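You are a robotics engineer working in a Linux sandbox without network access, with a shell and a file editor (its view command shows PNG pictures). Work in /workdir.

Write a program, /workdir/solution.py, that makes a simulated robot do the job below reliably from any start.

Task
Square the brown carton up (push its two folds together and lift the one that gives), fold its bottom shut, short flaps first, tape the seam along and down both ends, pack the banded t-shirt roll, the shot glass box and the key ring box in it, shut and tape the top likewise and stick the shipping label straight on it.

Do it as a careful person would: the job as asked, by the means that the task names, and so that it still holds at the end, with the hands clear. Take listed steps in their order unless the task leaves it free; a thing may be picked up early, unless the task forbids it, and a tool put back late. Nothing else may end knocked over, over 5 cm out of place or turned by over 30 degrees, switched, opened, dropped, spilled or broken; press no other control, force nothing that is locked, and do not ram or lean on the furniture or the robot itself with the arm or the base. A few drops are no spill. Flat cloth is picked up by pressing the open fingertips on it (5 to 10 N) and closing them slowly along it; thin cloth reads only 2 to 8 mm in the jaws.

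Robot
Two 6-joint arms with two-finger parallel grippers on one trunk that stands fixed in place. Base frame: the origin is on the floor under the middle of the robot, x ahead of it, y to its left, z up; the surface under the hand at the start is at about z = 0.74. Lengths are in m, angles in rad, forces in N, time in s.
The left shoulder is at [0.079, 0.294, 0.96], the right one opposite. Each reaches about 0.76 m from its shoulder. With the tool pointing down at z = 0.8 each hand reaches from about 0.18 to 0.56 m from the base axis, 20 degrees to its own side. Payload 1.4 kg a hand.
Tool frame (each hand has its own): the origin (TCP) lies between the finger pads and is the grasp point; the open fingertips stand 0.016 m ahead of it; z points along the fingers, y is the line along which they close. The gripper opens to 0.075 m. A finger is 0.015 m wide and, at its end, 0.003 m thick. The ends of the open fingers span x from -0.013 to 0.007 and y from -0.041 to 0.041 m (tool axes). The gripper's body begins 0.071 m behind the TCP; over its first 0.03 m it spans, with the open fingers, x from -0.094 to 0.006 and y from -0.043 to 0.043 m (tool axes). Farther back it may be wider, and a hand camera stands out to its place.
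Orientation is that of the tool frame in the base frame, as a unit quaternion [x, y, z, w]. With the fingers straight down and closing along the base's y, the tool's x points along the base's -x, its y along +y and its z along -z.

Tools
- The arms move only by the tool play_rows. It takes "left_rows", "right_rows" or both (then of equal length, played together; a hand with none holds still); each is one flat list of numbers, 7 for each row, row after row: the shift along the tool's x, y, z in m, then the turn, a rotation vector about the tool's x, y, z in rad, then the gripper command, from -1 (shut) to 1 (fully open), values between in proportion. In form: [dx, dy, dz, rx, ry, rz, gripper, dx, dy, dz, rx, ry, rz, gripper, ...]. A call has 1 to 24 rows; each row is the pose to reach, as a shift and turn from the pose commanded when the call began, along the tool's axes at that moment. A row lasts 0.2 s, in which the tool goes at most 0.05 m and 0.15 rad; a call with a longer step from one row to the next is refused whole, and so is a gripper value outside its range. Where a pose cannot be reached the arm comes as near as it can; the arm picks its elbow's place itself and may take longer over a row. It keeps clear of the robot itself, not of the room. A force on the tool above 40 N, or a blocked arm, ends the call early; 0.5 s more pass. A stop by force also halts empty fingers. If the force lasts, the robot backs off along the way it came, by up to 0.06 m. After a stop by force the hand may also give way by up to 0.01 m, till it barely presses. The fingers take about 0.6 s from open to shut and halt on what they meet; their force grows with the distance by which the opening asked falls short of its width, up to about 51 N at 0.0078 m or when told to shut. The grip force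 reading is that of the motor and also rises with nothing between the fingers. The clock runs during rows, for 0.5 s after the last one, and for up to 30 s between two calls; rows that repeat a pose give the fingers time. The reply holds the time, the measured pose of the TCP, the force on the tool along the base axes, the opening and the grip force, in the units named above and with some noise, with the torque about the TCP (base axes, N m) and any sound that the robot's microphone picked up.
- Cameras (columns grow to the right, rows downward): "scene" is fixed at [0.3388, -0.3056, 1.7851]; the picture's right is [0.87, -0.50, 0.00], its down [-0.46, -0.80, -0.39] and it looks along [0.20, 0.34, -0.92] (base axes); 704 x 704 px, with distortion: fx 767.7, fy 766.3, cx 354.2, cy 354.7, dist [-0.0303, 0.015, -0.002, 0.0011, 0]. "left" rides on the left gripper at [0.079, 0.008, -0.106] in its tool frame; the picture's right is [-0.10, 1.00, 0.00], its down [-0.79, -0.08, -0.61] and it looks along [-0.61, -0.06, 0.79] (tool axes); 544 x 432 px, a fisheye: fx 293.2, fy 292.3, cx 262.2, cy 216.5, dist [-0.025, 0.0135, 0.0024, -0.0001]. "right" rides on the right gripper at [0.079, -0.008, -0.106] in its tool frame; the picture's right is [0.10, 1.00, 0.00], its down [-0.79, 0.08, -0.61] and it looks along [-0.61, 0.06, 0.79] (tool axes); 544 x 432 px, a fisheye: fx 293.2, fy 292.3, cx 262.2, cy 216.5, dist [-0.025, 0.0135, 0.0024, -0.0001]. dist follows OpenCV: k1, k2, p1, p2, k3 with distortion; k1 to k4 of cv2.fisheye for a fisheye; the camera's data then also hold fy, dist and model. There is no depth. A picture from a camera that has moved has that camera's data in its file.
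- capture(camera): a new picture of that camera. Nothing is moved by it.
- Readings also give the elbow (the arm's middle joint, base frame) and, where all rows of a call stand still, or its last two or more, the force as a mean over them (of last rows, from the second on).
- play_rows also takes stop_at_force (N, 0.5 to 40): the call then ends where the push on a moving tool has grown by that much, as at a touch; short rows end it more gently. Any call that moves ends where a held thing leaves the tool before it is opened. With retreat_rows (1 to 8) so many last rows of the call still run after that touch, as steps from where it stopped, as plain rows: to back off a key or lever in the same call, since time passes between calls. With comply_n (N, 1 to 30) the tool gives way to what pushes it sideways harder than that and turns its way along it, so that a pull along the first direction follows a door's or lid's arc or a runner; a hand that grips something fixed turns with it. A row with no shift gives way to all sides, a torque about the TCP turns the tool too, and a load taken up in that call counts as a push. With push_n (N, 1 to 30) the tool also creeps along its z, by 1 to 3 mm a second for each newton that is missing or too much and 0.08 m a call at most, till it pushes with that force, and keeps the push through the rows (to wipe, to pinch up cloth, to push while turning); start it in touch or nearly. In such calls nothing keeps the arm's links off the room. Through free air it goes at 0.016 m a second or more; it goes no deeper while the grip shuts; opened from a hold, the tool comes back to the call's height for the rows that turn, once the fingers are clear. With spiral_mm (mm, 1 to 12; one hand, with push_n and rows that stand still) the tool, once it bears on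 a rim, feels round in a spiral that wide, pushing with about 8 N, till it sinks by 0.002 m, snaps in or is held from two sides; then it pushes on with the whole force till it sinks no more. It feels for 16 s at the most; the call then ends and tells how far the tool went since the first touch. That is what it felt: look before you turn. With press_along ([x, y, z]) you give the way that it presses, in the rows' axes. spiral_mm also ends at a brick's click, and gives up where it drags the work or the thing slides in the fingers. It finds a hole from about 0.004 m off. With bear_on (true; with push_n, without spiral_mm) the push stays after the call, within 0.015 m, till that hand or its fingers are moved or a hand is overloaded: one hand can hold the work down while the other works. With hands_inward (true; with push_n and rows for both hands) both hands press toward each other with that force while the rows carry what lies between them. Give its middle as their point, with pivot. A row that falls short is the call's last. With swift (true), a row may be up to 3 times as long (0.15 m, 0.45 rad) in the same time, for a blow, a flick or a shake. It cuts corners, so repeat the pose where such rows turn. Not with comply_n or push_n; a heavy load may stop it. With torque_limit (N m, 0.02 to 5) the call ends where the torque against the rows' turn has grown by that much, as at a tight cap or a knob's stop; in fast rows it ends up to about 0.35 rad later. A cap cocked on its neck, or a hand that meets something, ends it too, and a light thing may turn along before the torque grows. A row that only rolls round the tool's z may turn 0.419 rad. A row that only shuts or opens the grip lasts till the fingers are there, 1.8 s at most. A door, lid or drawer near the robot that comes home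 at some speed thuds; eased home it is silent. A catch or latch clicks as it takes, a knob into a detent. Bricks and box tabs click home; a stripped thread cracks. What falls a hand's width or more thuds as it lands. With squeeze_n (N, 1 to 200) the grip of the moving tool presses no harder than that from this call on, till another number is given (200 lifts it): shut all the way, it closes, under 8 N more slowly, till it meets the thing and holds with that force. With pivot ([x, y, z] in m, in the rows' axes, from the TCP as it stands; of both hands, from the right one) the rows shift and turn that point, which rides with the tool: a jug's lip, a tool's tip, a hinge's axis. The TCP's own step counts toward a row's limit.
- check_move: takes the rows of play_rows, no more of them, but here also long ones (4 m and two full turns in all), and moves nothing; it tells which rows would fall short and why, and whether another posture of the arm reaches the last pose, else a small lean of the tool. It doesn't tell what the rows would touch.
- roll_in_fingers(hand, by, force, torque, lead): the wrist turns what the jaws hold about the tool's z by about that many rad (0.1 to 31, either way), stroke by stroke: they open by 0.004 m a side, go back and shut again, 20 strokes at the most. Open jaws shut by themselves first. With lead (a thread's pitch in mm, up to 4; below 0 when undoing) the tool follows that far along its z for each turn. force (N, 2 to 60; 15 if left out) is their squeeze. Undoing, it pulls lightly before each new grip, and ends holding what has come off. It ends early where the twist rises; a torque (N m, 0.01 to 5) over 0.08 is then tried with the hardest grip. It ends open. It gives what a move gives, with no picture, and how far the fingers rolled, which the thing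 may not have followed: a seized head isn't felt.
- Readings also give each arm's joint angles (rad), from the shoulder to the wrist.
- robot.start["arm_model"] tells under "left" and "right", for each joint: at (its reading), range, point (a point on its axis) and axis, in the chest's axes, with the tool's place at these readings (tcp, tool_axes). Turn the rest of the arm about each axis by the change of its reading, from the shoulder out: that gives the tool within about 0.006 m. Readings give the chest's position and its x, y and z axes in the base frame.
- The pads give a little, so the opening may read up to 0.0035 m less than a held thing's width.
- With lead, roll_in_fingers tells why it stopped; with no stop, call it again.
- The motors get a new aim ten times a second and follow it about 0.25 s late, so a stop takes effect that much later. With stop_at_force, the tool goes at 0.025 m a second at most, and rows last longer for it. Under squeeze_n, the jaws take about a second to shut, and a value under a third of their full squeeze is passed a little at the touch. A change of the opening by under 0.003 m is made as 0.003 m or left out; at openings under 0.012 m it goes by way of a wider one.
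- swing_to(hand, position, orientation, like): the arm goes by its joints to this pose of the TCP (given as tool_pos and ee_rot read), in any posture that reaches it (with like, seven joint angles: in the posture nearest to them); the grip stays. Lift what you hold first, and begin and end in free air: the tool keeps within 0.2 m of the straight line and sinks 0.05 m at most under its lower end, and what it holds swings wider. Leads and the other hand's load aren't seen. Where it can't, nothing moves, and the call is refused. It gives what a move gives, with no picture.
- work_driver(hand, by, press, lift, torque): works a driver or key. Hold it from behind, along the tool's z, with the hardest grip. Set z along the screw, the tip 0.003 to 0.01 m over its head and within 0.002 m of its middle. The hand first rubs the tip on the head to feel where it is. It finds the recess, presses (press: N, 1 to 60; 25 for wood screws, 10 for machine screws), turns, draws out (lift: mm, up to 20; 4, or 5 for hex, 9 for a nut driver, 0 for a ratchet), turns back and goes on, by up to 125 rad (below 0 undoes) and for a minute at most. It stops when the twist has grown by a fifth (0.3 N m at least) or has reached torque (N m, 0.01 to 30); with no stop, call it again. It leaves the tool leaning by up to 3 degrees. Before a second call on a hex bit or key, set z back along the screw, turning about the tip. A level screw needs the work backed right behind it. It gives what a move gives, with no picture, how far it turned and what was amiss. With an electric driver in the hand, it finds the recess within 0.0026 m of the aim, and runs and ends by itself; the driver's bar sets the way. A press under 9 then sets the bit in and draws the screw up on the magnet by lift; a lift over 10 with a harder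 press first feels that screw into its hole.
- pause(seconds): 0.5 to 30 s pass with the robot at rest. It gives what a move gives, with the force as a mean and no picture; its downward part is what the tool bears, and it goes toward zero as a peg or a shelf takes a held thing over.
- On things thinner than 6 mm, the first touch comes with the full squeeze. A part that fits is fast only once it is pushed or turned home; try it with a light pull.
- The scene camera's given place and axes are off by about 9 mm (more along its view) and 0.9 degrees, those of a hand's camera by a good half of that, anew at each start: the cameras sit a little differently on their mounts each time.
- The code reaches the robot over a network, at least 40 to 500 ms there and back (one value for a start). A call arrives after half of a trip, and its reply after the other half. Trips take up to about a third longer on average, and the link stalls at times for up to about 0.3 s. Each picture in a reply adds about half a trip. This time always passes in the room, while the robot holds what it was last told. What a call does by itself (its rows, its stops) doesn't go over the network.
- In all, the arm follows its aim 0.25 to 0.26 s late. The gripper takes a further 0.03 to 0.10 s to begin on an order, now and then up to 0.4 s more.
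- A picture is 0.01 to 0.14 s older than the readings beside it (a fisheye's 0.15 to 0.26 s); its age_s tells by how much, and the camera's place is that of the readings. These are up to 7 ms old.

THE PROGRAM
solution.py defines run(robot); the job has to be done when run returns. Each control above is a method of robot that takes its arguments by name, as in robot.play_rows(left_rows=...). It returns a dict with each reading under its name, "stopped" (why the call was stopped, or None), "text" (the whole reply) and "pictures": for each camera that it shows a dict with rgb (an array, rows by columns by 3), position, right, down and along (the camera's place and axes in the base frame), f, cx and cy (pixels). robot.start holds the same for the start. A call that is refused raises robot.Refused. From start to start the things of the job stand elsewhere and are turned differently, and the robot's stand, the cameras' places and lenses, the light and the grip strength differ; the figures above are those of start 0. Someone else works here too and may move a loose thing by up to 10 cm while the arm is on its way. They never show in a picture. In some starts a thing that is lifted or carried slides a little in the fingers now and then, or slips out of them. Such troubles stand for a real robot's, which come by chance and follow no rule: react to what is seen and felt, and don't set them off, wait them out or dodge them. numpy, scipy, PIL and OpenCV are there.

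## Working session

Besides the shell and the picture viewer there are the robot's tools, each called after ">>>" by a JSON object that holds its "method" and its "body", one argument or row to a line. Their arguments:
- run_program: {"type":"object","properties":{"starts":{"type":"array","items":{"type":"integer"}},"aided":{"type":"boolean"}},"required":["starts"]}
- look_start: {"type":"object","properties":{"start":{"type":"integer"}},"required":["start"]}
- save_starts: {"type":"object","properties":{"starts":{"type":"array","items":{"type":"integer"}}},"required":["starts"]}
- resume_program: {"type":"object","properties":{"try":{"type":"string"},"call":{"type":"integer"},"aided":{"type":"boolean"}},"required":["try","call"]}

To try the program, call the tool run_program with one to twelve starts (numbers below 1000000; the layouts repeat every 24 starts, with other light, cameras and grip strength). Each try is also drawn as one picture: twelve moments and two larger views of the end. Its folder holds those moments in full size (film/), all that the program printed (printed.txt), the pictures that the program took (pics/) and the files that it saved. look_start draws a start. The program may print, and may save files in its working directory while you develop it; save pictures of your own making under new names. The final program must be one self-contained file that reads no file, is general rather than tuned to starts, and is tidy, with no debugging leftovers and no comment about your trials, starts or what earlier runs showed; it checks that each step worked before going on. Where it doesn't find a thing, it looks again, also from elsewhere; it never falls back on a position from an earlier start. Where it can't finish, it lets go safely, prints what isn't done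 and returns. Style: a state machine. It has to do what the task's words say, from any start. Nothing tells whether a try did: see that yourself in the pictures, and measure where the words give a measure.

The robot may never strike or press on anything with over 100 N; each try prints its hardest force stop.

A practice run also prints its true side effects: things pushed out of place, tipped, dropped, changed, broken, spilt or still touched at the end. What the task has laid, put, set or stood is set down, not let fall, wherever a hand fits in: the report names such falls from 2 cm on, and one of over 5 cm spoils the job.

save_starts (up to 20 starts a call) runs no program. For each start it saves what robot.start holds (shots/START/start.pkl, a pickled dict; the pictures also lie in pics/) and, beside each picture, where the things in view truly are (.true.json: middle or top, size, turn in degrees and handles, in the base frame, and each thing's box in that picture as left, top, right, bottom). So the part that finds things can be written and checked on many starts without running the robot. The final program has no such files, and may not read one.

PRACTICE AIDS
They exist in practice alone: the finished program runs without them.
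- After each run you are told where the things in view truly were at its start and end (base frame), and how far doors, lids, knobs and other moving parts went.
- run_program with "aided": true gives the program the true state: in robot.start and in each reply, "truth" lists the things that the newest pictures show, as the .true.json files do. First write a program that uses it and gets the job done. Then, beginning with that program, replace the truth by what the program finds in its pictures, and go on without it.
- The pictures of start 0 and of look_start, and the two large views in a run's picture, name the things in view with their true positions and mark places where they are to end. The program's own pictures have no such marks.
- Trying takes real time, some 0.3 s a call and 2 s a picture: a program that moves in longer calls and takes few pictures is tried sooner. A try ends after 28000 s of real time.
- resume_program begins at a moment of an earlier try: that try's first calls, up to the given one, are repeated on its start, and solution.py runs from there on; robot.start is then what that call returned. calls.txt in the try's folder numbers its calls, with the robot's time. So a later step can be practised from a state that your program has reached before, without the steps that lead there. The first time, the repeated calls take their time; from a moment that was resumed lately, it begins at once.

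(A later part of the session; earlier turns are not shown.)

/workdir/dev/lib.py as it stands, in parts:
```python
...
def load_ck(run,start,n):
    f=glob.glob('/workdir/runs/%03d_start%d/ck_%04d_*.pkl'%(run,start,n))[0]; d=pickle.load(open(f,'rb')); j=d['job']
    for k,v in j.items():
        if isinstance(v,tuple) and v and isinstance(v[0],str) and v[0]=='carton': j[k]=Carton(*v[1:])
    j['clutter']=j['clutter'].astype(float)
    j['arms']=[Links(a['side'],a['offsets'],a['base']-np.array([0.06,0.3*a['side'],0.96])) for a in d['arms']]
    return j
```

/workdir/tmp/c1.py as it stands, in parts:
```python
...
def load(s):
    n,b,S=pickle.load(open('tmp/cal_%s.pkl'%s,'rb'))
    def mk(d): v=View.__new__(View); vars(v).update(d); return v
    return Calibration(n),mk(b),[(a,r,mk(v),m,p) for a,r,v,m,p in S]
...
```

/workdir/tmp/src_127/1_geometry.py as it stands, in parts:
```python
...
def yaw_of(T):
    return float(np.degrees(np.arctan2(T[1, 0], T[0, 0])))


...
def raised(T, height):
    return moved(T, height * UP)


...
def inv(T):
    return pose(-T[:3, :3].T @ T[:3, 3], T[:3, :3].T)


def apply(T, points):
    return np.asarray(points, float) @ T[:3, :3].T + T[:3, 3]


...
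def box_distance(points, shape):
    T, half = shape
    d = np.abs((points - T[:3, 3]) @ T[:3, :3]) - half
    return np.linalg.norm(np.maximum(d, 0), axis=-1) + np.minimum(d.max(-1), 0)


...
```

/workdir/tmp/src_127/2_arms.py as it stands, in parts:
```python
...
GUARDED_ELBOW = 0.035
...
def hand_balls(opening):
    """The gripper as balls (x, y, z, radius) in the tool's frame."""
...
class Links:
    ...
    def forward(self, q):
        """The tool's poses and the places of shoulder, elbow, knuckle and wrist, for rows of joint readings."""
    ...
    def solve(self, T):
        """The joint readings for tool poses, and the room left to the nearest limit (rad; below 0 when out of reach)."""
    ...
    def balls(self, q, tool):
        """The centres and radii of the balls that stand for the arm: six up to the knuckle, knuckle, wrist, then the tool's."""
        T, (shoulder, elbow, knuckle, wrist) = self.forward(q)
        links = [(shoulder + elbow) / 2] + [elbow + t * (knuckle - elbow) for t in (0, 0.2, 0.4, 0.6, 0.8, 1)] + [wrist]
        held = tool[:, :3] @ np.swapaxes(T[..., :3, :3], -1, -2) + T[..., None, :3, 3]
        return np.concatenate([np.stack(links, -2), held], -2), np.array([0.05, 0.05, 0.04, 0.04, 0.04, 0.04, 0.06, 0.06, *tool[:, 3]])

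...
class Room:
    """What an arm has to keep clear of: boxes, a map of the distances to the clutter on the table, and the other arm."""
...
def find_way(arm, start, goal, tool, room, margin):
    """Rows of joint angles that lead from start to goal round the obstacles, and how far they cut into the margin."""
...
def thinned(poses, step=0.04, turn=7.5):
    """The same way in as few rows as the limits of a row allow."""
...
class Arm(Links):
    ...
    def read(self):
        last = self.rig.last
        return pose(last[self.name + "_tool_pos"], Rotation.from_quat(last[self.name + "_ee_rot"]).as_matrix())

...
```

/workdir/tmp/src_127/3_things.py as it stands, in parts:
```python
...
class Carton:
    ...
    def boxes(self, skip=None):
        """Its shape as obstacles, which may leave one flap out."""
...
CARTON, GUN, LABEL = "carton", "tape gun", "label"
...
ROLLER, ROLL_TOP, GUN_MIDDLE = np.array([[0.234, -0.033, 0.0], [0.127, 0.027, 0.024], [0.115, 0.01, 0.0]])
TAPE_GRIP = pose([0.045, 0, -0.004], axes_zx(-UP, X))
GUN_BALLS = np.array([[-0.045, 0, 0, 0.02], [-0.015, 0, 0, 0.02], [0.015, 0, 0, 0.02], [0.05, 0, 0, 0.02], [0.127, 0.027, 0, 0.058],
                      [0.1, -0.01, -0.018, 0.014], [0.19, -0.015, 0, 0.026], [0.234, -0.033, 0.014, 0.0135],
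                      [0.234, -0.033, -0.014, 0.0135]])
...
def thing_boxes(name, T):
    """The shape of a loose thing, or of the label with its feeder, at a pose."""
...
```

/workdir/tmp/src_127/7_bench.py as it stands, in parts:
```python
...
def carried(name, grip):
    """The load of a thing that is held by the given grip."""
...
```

```bash
cd /workdir; cat dev/harness.py; sed -n 60,110p src/3_things.py
```

```text
# =============================== DEV HARNESS ===============================
import json, time, pickle, base64, os, sys, traceback
np.set_printoptions(precision=3, suppress=True, linewidth=220)
RESUME, DRY, STOP_AT, USE_TRUTH, CHECKS = None, False, None, set(), True
_log = None
def note(*a):
    global _log
    if DRY: return print("   ", *a)
    _log = _log or open("log.txt", "a")
    print(*[round(x, 4) if isinstance(x, float) else x for x in a], file=_log, flush=True)
class Counted:
    def __init__(self, robot, n=0):
        self._r = robot; self.n = n; self.start = robot.start; self.Refused = robot.Refused; self.truth = {}; self.truth_list = []
    def __getattr__(self, k):
        f = getattr(self._r, k)
        def call(**kw):
            self.n += 1
            out = f(**kw)
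            if k == "capture":
                self.truth_list = out.get("truth") or []
                self.truth = {t["name"].replace("brown carton ", ""): t for t in self.truth_list}
            elif not DRY:
                for l in out["text"].split("\n"):
                    if l and not l.startswith(("time", "left_", "right_", "chest", "left joints", "right joints", "stops so far")): note("   >> #%d" % self.n, l[:130])
                with open("moves.txt", "a") as m:
                    for h in ("left", "right"):
                        if h + "_rows" in kw:
                            A = getattr(JOB, h); T = A.true_pose(pose(out[h + "_tool_pos"], Rotation.from_quat(out[h + "_ee_rot"]).as_matrix()))
                            print("#%d" % self.n, JOB.state, where().split(":")[0], h[0], len(kw[h + "_rows"]) // 7, "at", (1000 * T[:3, 3]).round().astype(int), "F", np.round(out[h + "_force"]).astype(int), "q", np.round(out[h + "_joint angles"], 2), "gap", out[h + "_finger_gap"], *strain(A, kw[h + "_rows"], out, T), file=m)
            return out
        return call
def strain(A, rows, out, T):
    sent = A.sent @ pose(rows[-7:-4], Rotation.from_rotvec(rows[-4:-1]).as_matrix())
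    e = 1000 * (Links(A.side).solve(sent)[0] - np.array(out[A.name + "_joint angles"])[[0, 1, 3, 4, 5, 6]]); d = 1000 * apart(sent, T)[0]
    if np.abs(e).max() <= 70 and d <= 40: return ("miss", round(1000 * apart(T, GOALS[A.name])[0]) if A.name in GOALS else "")
    return ("miss", round(1000 * apart(T, GOALS[A.name])[0]) if A.name in GOALS else "", "STRAIN", e.round().astype(int), round(d)) if np.abs(e).max() > 70 or d > 40 else ()
TRUE_NAME = {"t-shirt roll": "banded t-shirt roll", "shot glass box": "shot glass box", "key ring box": "key ring box", GUN: "red tape gun", LABEL: "shipping label"}
WALLS = ("left", "back", "right", "front")
def true_carton(T, guess=None):
    w = [T[n]["now"] for n in ("left wall", "right wall") if n in T] + [180 - T[n]["now"] for n in ("back wall",) if n in T]
    if not w and guess is None: return None
    def fit(shear):
        c = Carton(np.eye(4), shear); a, b = [], []
        for k, n in enumerate(WALLS):
            p = c.hinge(k)[:3, 3]
            for name, q, key in ((n + " top flap", p, "pivot"), (n + " bottom flap", p * [1, 1, -1], "pivot"), ("brown carton" if k == 3 else n + " wall", p * [1, 1, 0], "centre")):
                if name in T: a.append(q); b.append(T[name][key])
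        a, b = np.array(a), np.array(b)
        if len(a) < 3 or np.linalg.svd(a - a.mean(0))[1][1] < 0.02: return None
        R = Rotation.align_vectors(b - b.mean(0), a - a.mean(0))[0].as_matrix()
        return pose(b.mean(0) - R @ a.mean(0), R)
    if not w and not guess.standing: return None
    shear = w[0] - 90 if w else 0.0
    K = fit(shear)
    if K is None: return None
    c = Carton(K, shear, *[tuple(T.get("%s %s flap" % (n, e), {}).get("now", np.nan) for n in WALLS) for e in ("top", "bottom")])
    if guess is None: return c.reversed()
    half = lambda c: Carton(c.frame @ pose(axes=rot(UP, 180)), c.shear, c.flaps[2:] + c.flaps[:2], c.under[2:] + c.under[:2])
    c = min((c, half(c), c.reversed(), half(c.reversed())), key=lambda c: apart(c.frame, guess.frame)[1])
    fill = lambda a, b: tuple(float(y if np.isnan(x) else x) for x, y in zip(a, b))
    return replace(c, flaps=fill(c.flaps, guess.flaps), under=fill(c.under, guess.under))
def tidy_carton(c):
    if c is None: return None
    F = c.frame
    if c.standing: return c.at(level(*F[:3, 3], yaw_of(F)))
    return lying(*F[:2, 3], yaw_of(F), c.shear)
def true_thing(T, name, was=None):
    t = T.get(TRUE_NAME[name])
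    if t is None: return None
    if name == GUN: return level(*t["handles"][0][:2], GUN_HEIGHT, t["yaw"])
    if name == LABEL: return level(*t["centre"][:2], LABEL_HEIGHT, t["yaw"] + 90)
    yaw = t["yaw"] if was is None else yaw_of(was) + wrapped(t["yaw"] - yaw_of(was), 180)
    return level(*t["centre"][:2], TABLE, yaw)
def true_gun(T, nominal):
    t = T.get("red tape gun")
    if not t: return None
    h, c = np.array(t["handles"][0]), np.array(t["centre"])
    R = Rotation.align_vectors([unit(c - h)], [unit(nominal[:3, :3] @ [0.0935, 0.0175, 0])])[0].as_matrix()
    return pose(h, R @ nominal[:3, :3])
def show_carton(c):
    return "None" if c is None else "c %s yaw %.1f up %.2f shear %.0f flaps %s" % (c.frame[:3, 3], yaw_of(c.frame), c.frame[2, 2], c.shear, np.round(c.flaps))
def show_pose(T): return "None" if T is None else "%s yaw %.1f" % (T[:3, 3], yaw_of(T))
def versus(a, b):
    if isinstance(a, Carton): return "%s shear %.0f flaps %s" % (versus(a.frame, b.frame), a.shear - b.shear, np.round(np.subtract(a.flaps, b.flaps)))
    return "%s %.1f" % ((1000 * (a - b)[:3, 3]).round(1), wrapped(yaw_of(a) - yaw_of(b), 180))
def plain(x): return ("carton", x.frame, x.shear, x.flaps, x.under) if isinstance(x, Carton) else x
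def record(kind, view, *args):
    if DRY: return
    with open("views.pkl", "ab") as f:
        pickle.dump(dict(kind=kind, n=view.n, camera=view.name, state=JOB.state, done=JOB.steps_done, truth=view.truth_list, blockers=view.blockers,
                         correction=inv(view.given) @ view.pose, args=[plain(a) for a in args], at={a.name: a.at for a in JOB.arms}, read={a.name: a.read for a in JOB.arms},
                         opening={a.name: a.opening for a in JOB.arms}, held={a.name: a.held and tuple(a.held) for a in JOB.arms}, places=JOB.places, carton=plain(JOB.carton)), f)
def _tag(view, name):
    r = JOB.rig.robot; view.truth, view.truth_list, view.n, view.name = r.truth, r.truth_list, r.n, name
    record("view", view); return view
_scene, _wrist = Eyes.scene, Eyes.hand
Eyes.scene = lambda self: _tag(_scene(self), "scene")
Eyes.hand = lambda self, arm: _tag(_wrist(self, arm), arm.name)
_still = still_there
def still_there(view, name, place):
    record("still_there", view, name, place)
    spot, likeness = LOOKS[name].fit(view, (*place[:2, 3], yaw_of(place)), 0.4)
    note("  #%d %s still_there" % (view.n, view.name), name, round(likeness, 2), None if spot is None else ((spot - [*place[:2, 3], yaw_of(place)]) * [1000, 1000, 1]).round(1))
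    return DRY or _still(view, name, place)
_real = {n: globals().get(n) for n in ("find_flat", "find_carton", "find_held_shut", "find_thing", "gun_grip", "label_error")}
def _both(key, name, view, args, true, show):
    record(name, view, *args)
    found, t0 = None, time.process_time()
    if _real[name] and key not in USE_TRUTH: found = _real[name](view, *args)
    head = ["  #%d %s %s" % (view.n, view.name, name), *[a for a in args if isinstance(a, str)]]
    if key in USE_TRUTH:
        if not DRY: note(*head, "true:", show(true))
        return true
    note(*head, show(found), *(["| off", versus(found, true)] if true is not None and found is not None and not DRY else []), "(%.1fs)" % (time.process_time() - t0))
    return found
def find_flat(view, *a): return _both("flat", "find_flat", view, a, tidy_carton(true_carton(view.truth)), show_carton)
def find_carton(view, guess, *a): return _both("carton", "find_carton", view, (guess, *a), tidy_carton(true_carton(view.truth, guess)), show_carton)
def find_held_shut(view, guess): return guess if DRY else _both("carton", "find_held_shut", view, (guess,), tidy_carton(true_carton(view.truth, guess)), show_carton)
def find_thing(view, name, was=None, *a): return _both("thing", "find_thing", view, (name, was, *a), true_thing(view.truth, name, was), show_pose)
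def gun_grip(view, tool):
    record("gun_grip", view, tool)
    g = TAPE_GRIP if DRY else _real["gun_grip"](view, tool)
    note("  #%d gun_grip: roller off" % view.n, (1000 * (apply(TAPE_GRIP @ inv(g), ROLLER) - ROLLER)).round(1))
    return g
def label_error(view, frame, *a):
    record("label_error", view, frame, *a)
    return (None if JOB.state == "label" else np.eye(4)) if DRY else _real["label_error"](view, frame, *a)
_seam = seam_taped
def seam_taped(view, carton): return 1.0 if DRY else _seam(view, carton)
def check(tag, S=None):
    if DRY or not CHECKS: return
    view = JOB.eyes.scene(); record("check", view, tag, JOB.carton)
    T = view.truth
    if not T: return note("  check", tag, "#%d" % view.n)
    c = true_carton(T, JOB.carton); extra = ""
    if S is not None and c is not None and JOB.left.held:
        G = true_gun(T, JOB.left.at @ inv(JOB.left.held.grip))
        if G is not None: extra = "true roller %s" % np.round(1000 * apply(inv(raised(c.frame, HALF_HIGH)) @ G, ROLLER))
    note("  check", tag, "#%d" % view.n, show_carton(c), extra)
def where():
    f, out = sys._getframe(), []
    while f and f.f_code.co_name != JOB.state: out.append(f.f_code.co_name); f = f.f_back
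    return "%s:%s" % (f and f.f_lineno, "<".join(n for n in out[2:] if n not in ("go", "move", "play", "_play_dbg", "_ideal", "dry_check"))[-40:])
_play = Rig.play
GOALS = {}
def _play_dbg(self, paths, pushes=None, **o):
    GOALS.update({h.name: p[-1] for h, p in paths.items()})
    for h, p in paths.items():
        r = h.reach(np.array(p))
        if r.min() < 0.02: note("!!REACH", JOB.state, where(), h.name, round(r.min(), 2), h.solve(p[int(np.argmin(r))])[0], p[int(np.argmin(r))][:3, 3])
    if DRY: dry_check(self, paths)
    return _play(self, paths, pushes, **o)
Rig.play = _play_dbg
class Stop(Exception): pass
def snapshot(job):
    d = {k: plain(v) for k, v in vars(job).items() if k not in ("rig", "eyes", "view", "setbacks", "arms", "left", "right")}
    d["clutter"] = job.clutter.astype(np.float16)
    arms = [dict({k: v for k, v in vars(a).items() if k not in ("rig", "other")}, load=tuple(a.load), held=a.held and tuple(a.held)) for a in job.arms]
    v = job.eyes.last
    cam = v and dict(position=v.given[:3, 3], right=v.given[:3, 0], down=v.given[:3, 1], along=v.given[:3, 2], f=v.focal[0], fy=v.focal[1], cx=v.centre[0], cy=v.centre[1], dist=list(v.lens), shape=v.rgb.shape)
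    return dict(n=job.rig.robot.n, job=d, arms=arms, last={k: v for k, v in job.rig.last.items() if k not in ("pictures", "truth", "arm_model")}, cam=cam, numbers=job.eyes.calibration.numbers)
def restore(job, d):
    for k, v in d["job"].items(): setattr(job, k, Carton(*v[1:]) if isinstance(v, tuple) and v and isinstance(v[0], str) and v[0] == "carton" else v)
    job.clutter = job.clutter.astype(float); job.rig.robot.n = d["n"]; job.eyes.calibration = Calibration(d["numbers"])
    for a, v in zip(job.arms, d["arms"]): vars(a).update(v, load=Load(*v["load"]), held=v["held"] and Held(*v["held"]))
    if d["cam"]: job.eyes.last = job.eyes.calibration.correct(View(dict(d["cam"], rgb=np.zeros(d["cam"]["shape"]))))
_step = Job.step
def _step_dbg(self):
    n = self.rig.robot.n
    if not DRY: pickle.dump(snapshot(self), open("ck_%04d_%s.pkl" % (n, self.state), "wb"))
    if STOP_AT and (self.state, self.steps_done) == STOP_AT or self.state == STOP_AT: raise Stop()
    note("== %s #%d t=%.0f" % (self.state, n, self.rig.last["time"]))
    try: _step(self)
    except Trouble as t:
        note("** TROUBLE", self.state, "#%d" % self.rig.robot.n, str(t)[:200], ["%s:%d" % (f.name, f.lineno) for f in traceback.extract_tb(sys.exc_info()[2])][2:5]); self.troubles = getattr(self, "troubles", 0) + 1
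        if self.troubles > MAX_TROUBLES: check("trouble"); raise Stop()
        raise
Job.step = _step_dbg
MAX_TROUBLES = 99
def run(robot):
    global JOB
    counted = Counted(robot)
    if RESUME:
        d = pickle.loads(base64.b64decode(RESUME)); counted.start = dict(d["last"], pictures={"scene": dict(d["cam"], rgb=np.zeros(d["cam"]["shape"]))})
    JOB = Job(counted)
    if RESUME: restore(JOB, d)
    try: JOB.run()
    except Stop: pass
    except Exception: note(traceback.format_exc()); raise
    note("== END", JOB.state, "#%d t=%.0f" % (counted.n, JOB.rig.last["time"]))

def at_state(name):
    global restore
    r = restore
    def restore(job, d): r(job, d); job.state = name
    """The carton on a long wall, with the end that is being worked on to the left of the seam's direction."""
    axes = rot(UP, yaw) @ np.column_stack([X, -UP, Y])
    return Carton(pose([x, y, TABLE + BOARD + (HALF_WIDE - BOARD / 2) * cos(shear)], axes), shear)


Good = namedtuple("Good", "size hand grip_height squeeze side lean")
GOODS = {"t-shirt roll": Good((0.15, 0.054, 0.04), "left", 0.026, 15, 0.036, 20),
         "shot glass box": Good((0.088, 0.045, 0.045), "right", 0.032, 15, 0.028, 10),
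         "key ring box": Good((0.09, 0.05, 0.026), "right", 0.024, 15, 0.028, 6)}
CARTON, GUN, LABEL = "carton", "tape gun", "label"

# The gun's frame is in the middle of its handle, with x toward the head and z up while it lies on its side.
GUN_HEIGHT, GUN_WEIGHT, HANDLE_WIDTH, ROLLER_RADIUS = TABLE + 0.029, 3.8, 0.022, 0.0125
ROLLER, ROLL_TOP, GUN_MIDDLE = np.array([[0.234, -0.033, 0.0], [0.127, 0.027, 0.024], [0.115, 0.01, 0.0]])
TAPE_GRIP = pose([0.045, 0, -0.004], axes_zx(-UP, X))
GUN_BALLS = np.array([[-0.045, 0, 0, 0.02], [-0.015, 0, 0, 0.02], [0.015, 0, 0, 0.02], [0.05, 0, 0, 0.02], [0.127, 0.027, 0, 0.058],
                      [0.1, -0.01, -0.018, 0.014], [0.19, -0.015, 0, 0.026], [0.234, -0.033, 0.014, 0.0135],
                      [0.234, -0.033, -0.014, 0.0135]])

# The label's frame is in its middle, with x away from the end that overhangs the feeder.
LABEL_HEIGHT, LABEL_LENGTH, LABEL_NIP = TABLE + 0.075, 0.114, np.array([-0.04, 0, 0])
HEIGHTS = {GUN: GUN_HEIGHT, LABEL: LABEL_HEIGHT}


def thing_boxes(name, T):
    """The shape of a loose thing, or of the label with its feeder, at a pose."""
    if name == GUN:
        return [box(T, [-0.06, -0.012, -0.029], [0.06, 0.012, 0.016]), box(T, [0.06, -0.03, -0.029], [0.185, 0.082, 0.029]),
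                box(T, [0.18, -0.047, -0.029], [0.248, 0.02, 0.029])]
    if name == LABEL:
        return [box(T, [-0.033, -0.06, -0.075], [0.085, 0.06, 0]), box(T, [-0.057, -0.038, -0.002], [0, 0.038, 0])]
    length, width, height = GOODS[name].size
    return [box(T, [-length / 2, -width / 2, 0], [length / 2, width / 2, height])]
```

```bash
cd /workdir; cat dev/lib.py; cat dev/build; ls dev x
```

```text
import glob,json,pickle,os,sys,time
exec(compile("".join(open(f).read() for f in sorted(glob.glob('/workdir/src/*.py'))),'src','exec'))
np.set_printoptions(precision=3, suppress=True, linewidth=220)
def picture(p):
    p=p.replace('.png',''); d=json.load(open(p+'.json')); d['rgb']=cv2.imread(p+'.png')[...,::-1]; return d
def save(n,im,g=1): cv2.imwrite(f'/workdir/tmp/{n}.png',(255*(np.clip(im,0,255)[...,::-1]/255.)**g).astype(np.uint8))
def sheet(n,ims,cols,g=1):
    H=max(i.shape[0] for i in ims);W=max(i.shape[1] for i in ims)
    ims=[cv2.copyMakeBorder(np.ascontiguousarray(i).astype(np.uint8),0,H-i.shape[0]+2,0,W-i.shape[1]+2,0) for i in ims]
    while len(ims)%cols: ims.append(np.zeros_like(ims[0]))
    save(n,np.vstack([np.hstack(ims[k:k+cols]) for k in range(0,len(ims),cols)]),g)
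def label_im(im,t): im=np.ascontiguousarray(im); cv2.putText(im,str(t),(3,12),0,0.42,(0,255,0),1); return im
def records(d):
    out=[]
    with open(d+'/views.pkl','rb') as f:
        while True:
            try: out.append(pickle.load(f))
            except EOFError: break
    files=sorted([f for f in glob.glob(d+'/pics/*.png') if not os.path.basename(f).startswith('000')],key=lambda f:int(os.path.basename(f).split('_')[0]))
    ns=[r['n'] for r in out if r['kind']=='view']; file=dict(zip(ns[::-1],files[::-1]))
    for r in out:
        r['file']=file.get(r['n']); r['dir']=d; r['args']=[Carton(*a[1:]) if isinstance(a,tuple) and a and isinstance(a[0],str) and a[0]=='carton' else a for a in r['args']]
        r['T']={t['name'].replace('brown carton ',''):t for t in r['truth']}
    return out
def view_of(r,correction=None):
    v=View(picture(r['file']),r['blockers']); v.pose=v.given@(r['correction'] if correction is None else correction); return v
def rundirs(*ns): return [d for n in ns for d in sorted(glob.glob('/workdir/runs/%03d_*'%n),key=lambda d:int(d.split('start')[-1].split('_')[0]))]
_h=open('/workdir/dev/harness.py').read(); exec(_h[_h.index('TRUE_NAME ='):_h.index('def plain')])
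def true_camera(v,T,report=False):
    """correction of the scene camera from things with truth"""
    P,U=[],[]
    for n in (*GOODS,LABEL):
        t=true_thing(T,n)
        if t is None: continue
        sp,l=LOOKS[n].find(v,t[:2,3]-0.04,t[:2,3]+0.04)
        if l>0.75:
            z=np.median(LOOKS[n].points[:,2]); P.append([*t[:2,3],z]); U.append(v.project([sp[0],sp[1],z]))
    P,U=np.array(P),np.array(U); keep=v.pose
    def res(c):
        v.pose=v.given@pose(c[:3]*[0.006,0.006,0.012],Rotation.from_rotvec(0.009*c[3:]).as_matrix())
        return np.concatenate([((v.project(P)-U)/0.6).ravel(),c])
    r=res(least_squares(res,np.zeros(6)).x); C=inv(v.given)@v.pose; v.pose=keep
    if report: print('   true cam',len(P),'px rms %.2f'%(0.6*np.sqrt((r[:-6]**2).mean())),r[-6:])
    return C
def on_level(v,px,z):
    p=np.array([0.4,0,z])
    for _ in range(8):
        J=np.column_stack([(v.project(p+1e-4*e)-v.project(p))/1e-4 for e in (X,Y)]); p[:2]+=np.linalg.solve(J,px-v.project(p))
    return p

HANDS=("left","right"); SIDE={"left":1.0,"right":-1.0}
def load_ck(run,start,n):
    f=glob.glob('/workdir/runs/%03d_start%d/ck_%04d_*.pkl'%(run,start,n))[0]; d=pickle.load(open(f,'rb')); j=d['job']
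    for k,v in j.items():
        if isinstance(v,tuple) and v and isinstance(v[0],str) and v[0]=='carton': j[k]=Carton(*v[1:])
    j['clutter']=j['clutter'].astype(float)
    j['arms']=[Links(a['side'],a['offsets'],a['base']-np.array([0.06,0.3*a['side'],0.96])) for a in d['arms']]
    return j
#!/usr/bin/env python3
# build [run:call] [NAME=value ...]   -> dev solution.py
import sys,glob,base64,py_compile
s="".join(open(f).read() for f in sorted(glob.glob('/workdir/src/*.py')))+open('/workdir/dev/harness.py').read()
for a in sys.argv[1:]:
    if '=' in a: s+=a+"\n"
    elif a.endswith('.py'): s+=open(a).read()
    else:
        r,*st,n=a.split(':'); f=glob.glob('/workdir/runs/%03d_start%s/ck_%04d_*.pkl'%(int(r),st[0] if st else '*',int(n)))[0]
        s+='RESUME = %r\n'%base64.b64encode(open(f,'rb').read()).decode(); print('resume',f.split('/')[-2],'call',int(n),f.split('/')[-1])
open('/workdir/solution.py','w').write(s); py_compile.compile('/workdir/solution.py',doraise=True)
dev:
build
cam.py
cmap
crop.py
dbg.py
dry
dryall
dryrun
e1.py
e10.py
e11.py
e12.py
e13.py
e14.py
e15.py
e16.py
e17.py
e18.py
e19.py
e2.py
e20.py
e21.py
e22.py
e23.py
e24.py
e25.py
e26.py
e27.py
e28.py
e29.py
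e3.py
e30.py
e31.py
e32.py
e33.py
e34.py
e35.py
e36.py
e37.py
e38.py
e39.py
e4.py
e40.py
e41.py
e42.py
e43.py
e44.py
e5.py
e6.py
e7.py
e8.py
e9.py
ed.py
final
flaps.py
gun.py
harness.py
kin.py
last
layouts.pkl
lib.py
mk.sh
mont.py
off.py
pic
plan.py
rig.py
show
st
steps.py
tc.py
tcar.py
trec.py
tshots.py
vc
x_arm.py

x:
a1.py
a2.py
a3.py
a4.py
block.py
block2.py
block3.py
edge_roll.py
p1.py
roll1.py
roll2.py
```

```bash
cd /workdir; cat > tmp/p328.py <<'E'
exec(open('/workdir/dev/lib.py').read())
j=load_ck(129,328,255); L,R=j['arms']
L.load=carried(GUN,TAPE_GRIP)
tool=np.vstack([hand_balls(0.022),L.load.balls])
q0=np.array([0.04,0.68,1.03,-0.03,0.49,0.45]); qr=np.array([0.68,0.22,1.66,0.72,1.27,-0.41])
start=L.forward(q0)[0]; goal=raised(j['gun_stand']@TAPE_GRIP,0.05)
c,r=R.balls(qr,hand_balls(0.07)); r[1:4]+=GUARDED_ELBOW
room=Room([b for n,T in j['places'].items() if n!=GUN for b in thing_boxes(n,T)]+j['carton'].boxes(),j['clutter'],(c,r))
q,cut=find_way(L,start,goal,tool,room,0.02)
rows=thinned([start,*L.forward(q[1:-1])[0],goal])
print(cut,len(rows),j['gun_stand'][:3,3],yaw_of(j['gun_stand']))
for i,T in enumerate([start]+rows):
    G=T@inv(TAPE_GRIP); B=apply(G,GUN_BALLS[:,:3])
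    d=min((box_distance(B,b)-GUN_BALLS[:,3]).min() for b in j['carton'].boxes())
    print(i,T[:3,3],'roller',apply(G,ROLLER),'roll',B[4],'carton %.3f'%d,'xmax %.3f'%(B[:,0]+GUN_BALLS[:,3]).max(), L.solve(T)[0].round(2))
E
python3 tmp/p328.py; grep -h "tape 21[0-9][0-9] l" runs/129_start32[5-7]/moves.txt | awk '{print}' | grep -A1 "tape 2124 l 13" | cut -c1-200 | head
```

```text
0.0005101194186336415 18 [0.535 0.255 0.769] 80.0
0 [0.616 0.12  1.142] roller [0.55  0.1   0.962] roll [0.555 0.097 1.085] carton 0.049 xmax 0.677 [ 0.04  0.68  1.03 -0.03  0.49  0.45]
1 [0.633 0.127 1.108] roller [0.573 0.121 0.925] roll [0.575 0.106 1.047] carton 0.061 xmax 0.689 [0.04 0.7  1.03 0.07 0.58 0.27]
2 [0.643 0.136 1.077] roller [0.588 0.147 0.893] roll [0.588 0.118 1.013] carton 0.070 xmax 0.698 [0.05 0.73 1.03 0.15 0.66 0.12]
3 [0.65  0.146 1.045] roller [0.597 0.177 0.863] roll [0.596 0.135 0.978] carton 0.060 xmax 0.703 [ 0.05  0.75  1.03  0.24  0.73 -0.03]
4 [0.653 0.156 1.017] roller [0.6   0.207 0.84 ] roll [0.6   0.152 0.949] carton 0.059 xmax 0.706 [ 0.05  0.77  1.03  0.31  0.8  -0.17]
5 [0.653 0.167 0.99 ] roller [0.601 0.239 0.82 ] roll [0.6   0.171 0.922] carton 0.063 xmax 0.705 [ 0.06  0.79  1.03  0.39  0.87 -0.3 ]
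6 [0.65  0.179 0.964] roller [0.598 0.272 0.804] roll [0.597 0.192 0.898] carton 0.070 xmax 0.702 [ 0.06  0.8   1.04  0.46  0.93 -0.43]
7 [0.644 0.192 0.94 ] roller [0.594 0.306 0.793] roll [0.591 0.215 0.876] carton 0.076 xmax 0.697 [ 0.06  0.82  1.04  0.54  1.   -0.56]
8 [0.638 0.203 0.92 ] roller [0.59  0.333 0.788] roll [0.585 0.234 0.86 ] carton 0.083 xmax 0.690 [ 0.07  0.84  1.04  0.6   1.06 -0.67]
9 [0.63  0.215 0.902] roller [0.586 0.36  0.785] roll [0.577 0.254 0.847] carton 0.092 xmax 0.681 [ 0.07  0.85  1.04  0.66  1.11 -0.78]
10 [0.621 0.226 0.886] roller [0.583 0.385 0.786] roll [0.569 0.274 0.837] carton 0.103 xmax 0.670 [ 0.07  0.87  1.04  0.72  1.17 -0.89]
11 [0.611 0.237 0.871] roller [0.581 0.408 0.789] roll [0.562 0.294 0.829] carton 0.116 xmax 0.657 [ 0.07  0.88  1.04  0.78  1.22 -1.  ]
12 [0.601 0.249 0.858] roller [0.581 0.428 0.794] roll [0.554 0.312 0.823] carton 0.121 xmax 0.642 [ 0.08  0.9   1.04  0.84  1.28 -1.11]
13 [0.591 0.258 0.848] roller [0.582 0.444 0.799] roll [0.548 0.328 0.82 ] carton 0.111 xmax 0.628 [ 0.08  0.91  1.04  0.9   1.33 -1.21]
14 [0.58  0.268 0.838] roller [0.586 0.457 0.805] roll [0.542 0.343 0.818] carton 0.099 xmax 0.612 [ 0.08  0.93  1.04  0.95  1.38 -1.31]
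15 [0.569 0.278 0.83 ] roller [0.59  0.468 0.81 ] roll [0.537 0.357 0.817] carton 0.087 xmax 0.606 [ 0.08  0.94  1.04  1.01  1.43 -1.42]
16 [0.56  0.286 0.824] roller [0.596 0.474 0.814] roll [0.534 0.368 0.818] carton 0.077 xmax 0.611 [ 0.08  0.95  1.04  1.06  1.47 -1.5 ]
17 [0.551 0.293 0.819] roller [0.602 0.478 0.818] roll [0.532 0.378 0.818] carton 0.069 xmax 0.616 [ 0.09  0.97  1.04  1.11  1.52 -1.59]
18 [0.543 0.299 0.815] roller [0.608 0.48  0.819] roll [0.53  0.385 0.819] carton 0.065 xmax 0.622 [ 0.09  0.98  1.04  1.15  1.56 -1.66]
#283 tape 2124 l 13 at [ 621  110 1139] F [-12   0  -9] q [ 0.06  0.72  0.    0.99 -0.04  0.53  0.49] gap 0.022 miss 9
#285 tape 2129 l 20 at [543 299 816] F [-7  1 -4] q [ 0.09  1.01  0.    0.99  1.2   1.55 -1.66] gap 0.022 miss 1
```

```bash
cd /workdir; for s in 327 329; do echo "--- $s"; grep -B22 -A3 "TROUBLE tape" runs/129_start$s/log.txt | cut -c1-220; done
```

```text
--- 327
lean 75
  #413 scene find_carton c [0.372 0.086 0.793] yaw 73.0 up 1.00 shear -1 flaps [89. 43. 87.  1.] (1.3s)
  #414 scene find_carton c [0.372 0.086 0.793] yaw 73.0 up 1.00 shear -1 flaps [89. 43. 87.  1.] (1.3s)
== shut_long #414 t=830
  #415 scene find_thing tape gun [0.534 0.259 0.769] yaw 78.4 (0.5s)
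  #416 scene find_carton c [0.372 0.086 0.793] yaw 73.0 up 1.00 shear -1 flaps [89. 43. 87.  1.] (1.3s)
fold right 3 [ 0. 30.  1.]
  #426 scene find_carton c [0.424 0.008 0.793] yaw 27.2 up 1.00 shear -2 flaps [89. 41. 87.  0.] (1.4s)
fold right 3 [-0.093 70.     1.   ]
  #435 scene find_carton c [0.424 0.012 0.793] yaw 28.0 up 1.00 shear -1 flaps [88. 42. 87. 31.] (1.2s)
  #445 scene find_held_shut c [0.424 0.011 0.793] yaw 27.9 up 1.00 shear 0 flaps [90. 90. 90. 90.] (0.0s)
held [-0.023  0.017] [-0.01  -0.009]
== tape #445 t=895
  #448 left still_there tape gun 0.89 [5.1 0.7 0. ]
  #453 gun_grip: roller off [  1.6  -1.1 -26.3]
top 0.0001
  #456 gun_grip: roller off [  0.8  -1.4 -28.2]
   >> #457 heard: rip
roller [-115.669  -43.029] 1
   >> #458 heard: rip, snap, rip
  edge [31.013 13.082]
roller [-66.648  12.477] 3
** TROUBLE tape #460 the tape does not take hold ['tape:2118', 'up_near_end:1581', 'expect:1554']
   >> #465 heard: rip
== close #471 t=948
  #472 scene find_carton c [0.424 0.011 0.793] yaw 27.8 up 1.00 shear -0 flaps [88. 54. 87. 53.] (1.3s)
--- 329
  #212 scene find_carton c [0.381 0.092 0.865] yaw 73.6 up 1.00 shear 0 flaps [89. 42. 83. -1.] (1.6s)
  #213 scene find_carton c [0.381 0.092 0.865] yaw 73.6 up 1.00 shear 0 flaps [89. 42. 83. -1.] (1.6s)
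== shut_long #213 t=469
  #214 scene find_thing tape gun [0.564 0.259 0.769] yaw 70.0 (0.6s)
  #215 scene find_carton c [0.381 0.092 0.865] yaw 73.6 up 1.00 shear 0 flaps [89. 42. 83. -1.] (1.6s)
fold right 3 [ 0. 40.  1.]
  #225 scene find_carton c [0.421 0.012 0.865] yaw 26.8 up 1.00 shear -1 flaps [89. 42. 85. -1.] (1.3s)
fold right 3 [-0.093 70.     1.   ]
  #234 scene find_carton c [0.42  0.016 0.865] yaw 26.6 up 1.00 shear 0 flaps [88. 41. 85. 39.] (1.5s)
  #244 scene find_held_shut c [0.422 0.014 0.865] yaw 27.0 up 1.00 shear 0 flaps [90. 90. 90. 90.] (0.1s)
held [-0.023  0.019] [-0.005 -0.004]
== tape #244 t=536
  #247 left still_there tape gun 0.9 [ 4.9 -2.8 -0.8]
  #252 gun_grip: roller off [-0.2 -0.6 -9.1]
top -0.0006
  #255 gun_grip: roller off [-0.2 -0.9 -9.6]
   >> #256 heard: rip
roller [-110.693  -45.024] 1
   >> #257 heard: rip, snap, rip
  edge [26.263 13.057]
   >> #258 heard: rip
roller [-61.591  12.348] 4
** TROUBLE tape #259 the tape does not take hold ['tape:2118', 'up_near_end:1581', 'expect:1554']
   >> #266 heard: snap
== close #270 t=592
  #271 scene find_carton c [0.422 0.015 0.865] yaw 27.0 up 1.00 shear 0 flaps [90. 90. 90. 90.] (1.4s)
```

```bash
cd /workdir; for s in 327 329; do echo "--- $s"; grep -A48 "TROUBLE tape" runs/129_start$s/log.txt | cut -c1-160 | grep -v "heard: rip$\|heard: rip, rip$" | head -42; done; sed -n '/^#455/,/^#471/p' runs/129_start327/moves.txt | cut -c1-200;  sed -n '/^#254/,/^#268/p' runs/129_start329/moves.txt | cut -c1-200
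```

```text
--- 327
** TROUBLE tape #460 the tape does not take hold ['tape:2118', 'up_near_end:1581', 'expect:1554']
== close #471 t=948
  #472 scene find_carton c [0.424 0.011 0.793] yaw 27.8 up 1.00 shear -0 flaps [88. 54. 87. 53.] (1.3s)
  #473 scene find_carton c [0.424 0.011 0.793] yaw 27.8 up 1.00 shear -0 flaps [88. 54. 87. 53.] (1.3s)
== shut_long #473 t=948
  #475 scene find_thing tape gun [0.536 0.263 0.769] yaw 77.6 (0.4s)
  #476 scene find_carton c [0.424 0.011 0.793] yaw 27.9 up 1.00 shear -0 flaps [88. 54. 87. 53.] (1.0s)
  #486 scene find_held_shut c [0.424 0.011 0.793] yaw 27.9 up 1.00 shear 0 flaps [90. 90. 90. 90.] (0.0s)
held [-0.028  0.013] [-0.01  -0.009]
== tape #486 t=977
  #489 left still_there tape gun 0.89 [ 7.1  1.5 -0.2]
  #494 gun_grip: roller off [  1.9  -2.4 -14.6]
top -0.0006
  #497 gun_grip: roller off [  9.5  -1.5 -13.4]
roller [-115.824  -45.688] 1
  edge [29.406 14.002]
roller [-67.555  13.972] 4
  #503 gun_grip: roller off [  9.6  -1.4 -12.3]
roller [59.048  9.967] 8
  #508 gun_grip: roller off [  9.3  -1.7 -14.5]
far edge 0.24
roller [120.232 -47.586] 12
   >> #522 heard: snap
sounds Counter({'rip': 12, 'snap': 1})
  #530 scene find_carton c [0.425 0.012 0.793] yaw 27.9 up 1.00 shear -0 flaps [90. 90. 90. 90.] (0.1s)
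taped 1.0
== return_gun #530 t=1056
  #532 scene find_thing tape gun [0.533 0.259 0.769] yaw 78.7 (0.4s)
  #534 left still_there tape gun 0.87 [ 0.4 -9.   0.5]
  #535 scene still_there tape gun -1.0 None
  #537 scene find_thing tape gun [0.533 0.259 0.769] yaw 78.7 (0.5s)
  #548 scene find_thing tape gun [0.576 0.262 0.769] yaw -4.1 (0.4s)
== label #548 t=1088
  #549 scene find_carton c [0.425 0.012 0.793] yaw 27.9 up 1.00 shear -0 flaps [90. 90. 90. 90.] (0.1s)
label print 4.0 22.0 80.0 0.0 0.0748
  #550 scene find_thing label [ 0.617 -0.301  0.815] yaw 9.5 (0.6s)
label 25 [0, -1]
label print 7.625 0.5 0.5625 29.375 0.7643
== wipe #570 t=1132
--- 329
** TROUBLE tape #259 the tape does not take hold ['tape:2118', 'up_near_end:1581', 'expect:1554']
   >> #266 heard: snap
== close #270 t=592
  #271 scene find_carton c [0.422 0.015 0.865] yaw 27.0 up 1.00 shear 0 flaps [90. 90. 90. 90.] (1.4s)
  #272 scene find_carton c [0.422 0.015 0.865] yaw 27.0 up 1.00 shear 0 flaps [90. 90. 90. 90.] (1.4s)
== shut_long #272 t=592
  #274 scene find_thing tape gun [0.56  0.258 0.769] yaw 70.5 (0.5s)
  #275 scene find_carton c [0.422 0.015 0.865] yaw 27.1 up 1.00 shear 0 flaps [90. 90. 90. 90.] (1.3s)
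  #285 scene find_held_shut c [0.422 0.015 0.865] yaw 26.9 up 1.00 shear 0 flaps [90. 90. 90. 90.] (0.0s)
held [-0.022  0.018] [-0.005 -0.004]
== tape #285 t=618
  #288 left still_there tape gun 0.9 [ 5.1 -2.1 -0.6]
  #293 gun_grip: roller off [-2.7 -0.5 -5.4]
top -0.0009
  #296 gun_grip: roller off [-2.5 -0.5 -7.3]
roller [-110.78   -46.047] 1
  edge [24.583 12.468]
roller [-63.402  11.739] 4
  #302 gun_grip: roller off [-2.5 -0.3 -6. ]
roller [57.776  8.512] 8
  #307 gun_grip: roller off [-3.2  0.3 -6.5]
far edge 0.225
roller [115.857 -48.804] 13
   >> #318 heard: snap
sounds Counter({'rip': 13, 'snap': 1})
  #326 scene find_carton c [0.421 0.016 0.865] yaw 27.0 up 1.00 shear 0 flaps [90. 90. 90. 90.] (0.1s)
taped 1.0
== turn_over #326 t=696
  #327 scene find_carton c [0.421 0.016 0.865] yaw 27.1 up 1.00 shear 0 flaps [90. 90. 90. 90.] (0.1s)
  #340 scene find_carton c [0.349 0.028 0.793] yaw 3.7 up 1.00 shear -1 flaps [-1. -1.  0.  2.] (15.3s)
== pack #340 t=727
  #341 scene find_carton c [0.349 0.028 0.793] yaw 3.6 up 1.00 shear -1 flaps [-1. -1.  0.  2.] (16.0s)
  #343 scene find_thing t-shirt roll [0.42  0.263 0.74 ] yaw -27.4 (0.3s)
  #347 left still_there t-shirt roll 0.92 [ 2.  -0.2 -0.2]
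low [ 0.006 -0.002  0.007]
== pack #355 t=787
  #357 scene find_carton c [0.35  0.027 0.793] yaw 3.4 up 1.00 shear -1 flaps [-1. -1. -0.  2.] (2.9s)
  #357 scene find_thing t-shirt roll None (0.4s)
== pack #357 t=789
#455 tape 2118 l 13 at [252 -67 989] F [ 0  1 -5] q [ 1.06  0.    0.    2.64 -0.96  1.6  -0.12] gap 0.0219 miss 9 STRAIN [  -5  -28  -26 -101   -8    7] 37
#457 tape 2118 l 11 at [275 -54 991] F [-5 -3 -3] q [ 0.95  0.    0.    2.63 -0.94  1.46 -0.11] gap 0.0219 miss 8 STRAIN [-26 -19 -25 -90  87 -93] 56
#458 tape 2118 l 20 at [ 293  -43 1044] F [0 2 3] q [ 0.9  -0.17  0.    2.51 -0.66  1.46 -0.16] gap 0.0219 miss 5 STRAIN [  1  16  -1  49 -21  59] 42
#459 tape 2118 l 4 at [ 315  -49 1043] F [-1  1  1] q [ 0.85 -0.11  0.    2.4  -0.54  1.38 -0.19] gap 0.0219 miss 4 STRAIN [-3 12  3 51  6 21] 44
#460 tape 2126 l 5 at [ 314  -48 1074] F [-4  4 -7] q [ 0.85 -0.17  0.    2.3  -0.36  1.38 -0.19] gap 0.0219 miss 7 STRAIN [  0 -24 -29 -89  -3   0] 34
#461 tape None l 1 at [ 313  -47 1070] F [ 1  0 -3] q [ 0.85 -0.17  0.    2.3  -0.34  1.38 -0.19] gap 0.0219 miss 5 STRAIN [   0  -20  -21 -104   -4    1] 33
#462 tape None l 3 at [ 312  -27 1093] F [-2 -1 -8] q [ 0.8  -0.26  0.    2.26 -0.2   1.34 -0.21] gap 0.0219 miss 7 STRAIN [ -2 -23 -29 -87  -5   4] 32
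#463 tape None r 5 at [456  23 861] F [-1 -1  2] q [ 0.54  0.62  0.    1.61  0.3   0.95 -0.66] gap 0.0696 miss 11
#464 tape None r 5 at [457  22 861] F [0 0 3] q [ 0.54  0.62  0.    1.61  0.3   0.95 -0.66] gap 0.0696 miss 11
#465 tape None r 5 at [451 -11 901] F [-2  0 -2] q [ 0.48  0.51  0.    1.62  0.46  0.92 -0.72] gap 0.0696 miss 5
#466 tape None r 13 at [ 302 -298  998] F [1 0 0] q [ 0.01 -0.22  0.    1.93  1.12  1.58  0.06] gap 0.0696 miss 2
#467 tape None l 17 at [545 304 820] F [ 2 -1 -3] q [ 0.1   1.02  0.    0.94  1.25  1.62 -1.72] gap 0.0219 miss 6
#468 tape None l 4 at [548 306 780] F [ 0  0 -1] q [ 0.1   1.07  0.    1.01  1.11  1.63 -1.71] gap 0.0219 miss 13
#469 tape None l 2 at [549 306 774] F [-9  1  2] q [ 0.11  1.09  0.    1.    1.1   1.65 -1.71] gap 0.0219 miss 13
#470 tape None l 5 at [547 305 772] F [-2  1  1] q [ 0.11  1.09  0.    1.01  1.1   1.63 -1.71] gap 0.0597 miss 10
#471 tape None l 2 at [541 306 825] F [-6  0 -1] q [ 0.1   1.03  0.    0.9   1.3   1.63 -1.71] gap 0.0597 miss 6
#254 tape 2118 l 13 at [ 250  -61 1058] F [-1  4 -7] q [ 1.16 -0.32  0.    2.61 -0.84  1.64 -0.11] gap 0.0218 miss 9 STRAIN [ -6 -27 -34 -92  -8  12] 72
#256 tape 2118 l 11 at [ 276  -46 1058] F [-4 -2 -4] q [ 1.03 -0.34  0.    2.61 -0.8   1.51 -0.1 ] gap 0.0218 miss 9 STRAIN [-27 -13 -29 -98  64 -84] 65
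#257 tape 2118 l 20 at [ 294  -35 1115] F [-1  3  4] q [ 0.96 -0.43  0.    2.44 -0.56  1.44 -0.12] gap 0.0218 miss 4
#258 tape 2118 l 4 at [ 317  -41 1113] F [-3  2 -3] q [ 0.88 -0.34  0.    2.33 -0.47  1.35 -0.16] gap 0.0218 miss 4
#259 tape 2126 l 5 at [ 320  -41 1143] F [ 0  1 -7] q [ 0.88 -0.35  0.    2.2  -0.31  1.34 -0.17] gap 0.0218 miss 8 STRAIN [  3 -31 -28 -87   3   9] 71
#260 tape None l 1 at [ 321  -40 1143] F [-1 -1 -2] q [ 0.87 -0.35  0.    2.2  -0.31  1.34 -0.17] gap 0.0218 miss 2 STRAIN [  4 -18 -25 -86   1  -1] 64
#261 tape None l 3 at [ 322  -19 1167] F [-1  0 -5] q [ 0.82 -0.41  0.    2.13 -0.17  1.29 -0.18] gap 0.0218 miss 6 STRAIN [  1 -17 -35 -88  -7   5] 67
#262 tape None r 5 at [452  24 935] F [-2 -2 -1] q [ 0.54  0.54  0.    1.46  0.55  0.95 -0.7 ] gap 0.0694 miss 6
#263 tape None r 5 at [452  25 934] F [0 1 0] q [ 0.54  0.54  0.    1.46  0.54  0.95 -0.7 ] gap 0.0694 miss 6
#264 tape None r 4 at [445  -8 973] F [-1  0 -1] q [ 0.49  0.44  0.    1.43  0.71  0.92 -0.75] gap 0.0694 miss 7
#265 tape None r 13 at [ 299 -298 1001] F [-1 -1 -2] q [ 0.   -0.22  0.    1.93  1.15  1.55 -0.02] gap 0.0694 miss 4
#266 tape None l 20 at [578 300 812] F [ 1  0 -3] q [ 0.09  0.99  0.    1.    1.08  1.57 -1.86] gap 0.0218 miss 4
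#267 tape None l 4 at [579 299 771] F [-11   1  -3] q [ 0.09  1.03  0.    1.09  0.93  1.57 -1.86] gap 0.0218 miss 4
#268 tape None l 2 at [580 301 769] F [-7  0  1] q [ 0.09  1.04  0.    1.08  0.93  1.57 -1.86] gap 0.0218 miss 6
```

```bash
cd /workdir; grep -c "rip, snap\|snap, rip" runs/1[0-2]*/log.txt | grep -v ":0"; echo; grep -h -B1 -A3 "^roller \[-1" runs/129_*/log.txt | grep "roller \[-1\|edge\|snap" | tr '\n' ' ' | sed 's/roller \[-1/\nroller [-1/g' | cut -c1-160
```

```text
runs/103_start15/log.txt:1
runs/116_start111/log.txt:2
runs/116_start113/log.txt:1
runs/116_start119/log.txt:1
runs/117_start113/log.txt:1
runs/129_start327/log.txt:1
runs/129_start329/log.txt:1


roller [-114.116  -43.325] 1   edge [28.29  12.041] 
roller [-113.659  -44.026] 1   edge [27.579 13.023] 
roller [-111.999  -44.403] 1   edge [27.254 12.924] 
roller [-111.467  -42.736] 1   edge [29.194 12.45 ] 
roller [-116.041  -44.415] 1   edge [29.123 12.809] 
roller [-115.021  -42.161] 1   edge [30.178 13.369] 
roller [-115.547  -43.949] 1   edge [30.932 13.091] 
roller [-115.669  -43.029] 1    >> #458 heard: rip, snap, rip   edge [31.013 13.082] 
roller [-115.824  -45.688] 1   edge [29.406 14.002] 
roller [-109.658  -43.051] 1   edge [29.941 11.93 ] 
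roller [-110.693  -45.024] 1    >> #257 heard: rip, snap, rip   edge [26.263 13.057] 
roller [-110.78   -46.047] 1   edge [24.583 12.468] 
roller [-110.598  -45.962] 1   edge [26.171 13.781] 
roller [-112.674  -45.013] 1   edge [25.833 12.887] 
roller [-112.744  -46.398] 1   edge [26.444 12.136] 
roller [-109.536  -43.826] 1   edge [27.8   13.533] 
roller [-113.97   -41.373] 1   edge [29.384 13.163] 
roller [-115.632  -44.295] 1   edge [30.212 12.303] 
roller [-115.432  -42.09 ] 1   edge [28.906 11.683] 
roller [-112.084  -44.119] 1   edge [26.736 11.748] 
roller [-112.761  -42.925] 1   edge [29.172 12.898] 
roller [-111.869  -40.837] 1   edge [28.752 13.193] 
roller [-116.52   -44.366] 1   edge [29.823 11.873] 
roller [-112.486  -44.882] 1   edge [24.451 12.701] 
roller [-113.457  -44.597] 1   edge [28.318 12.756] 
```

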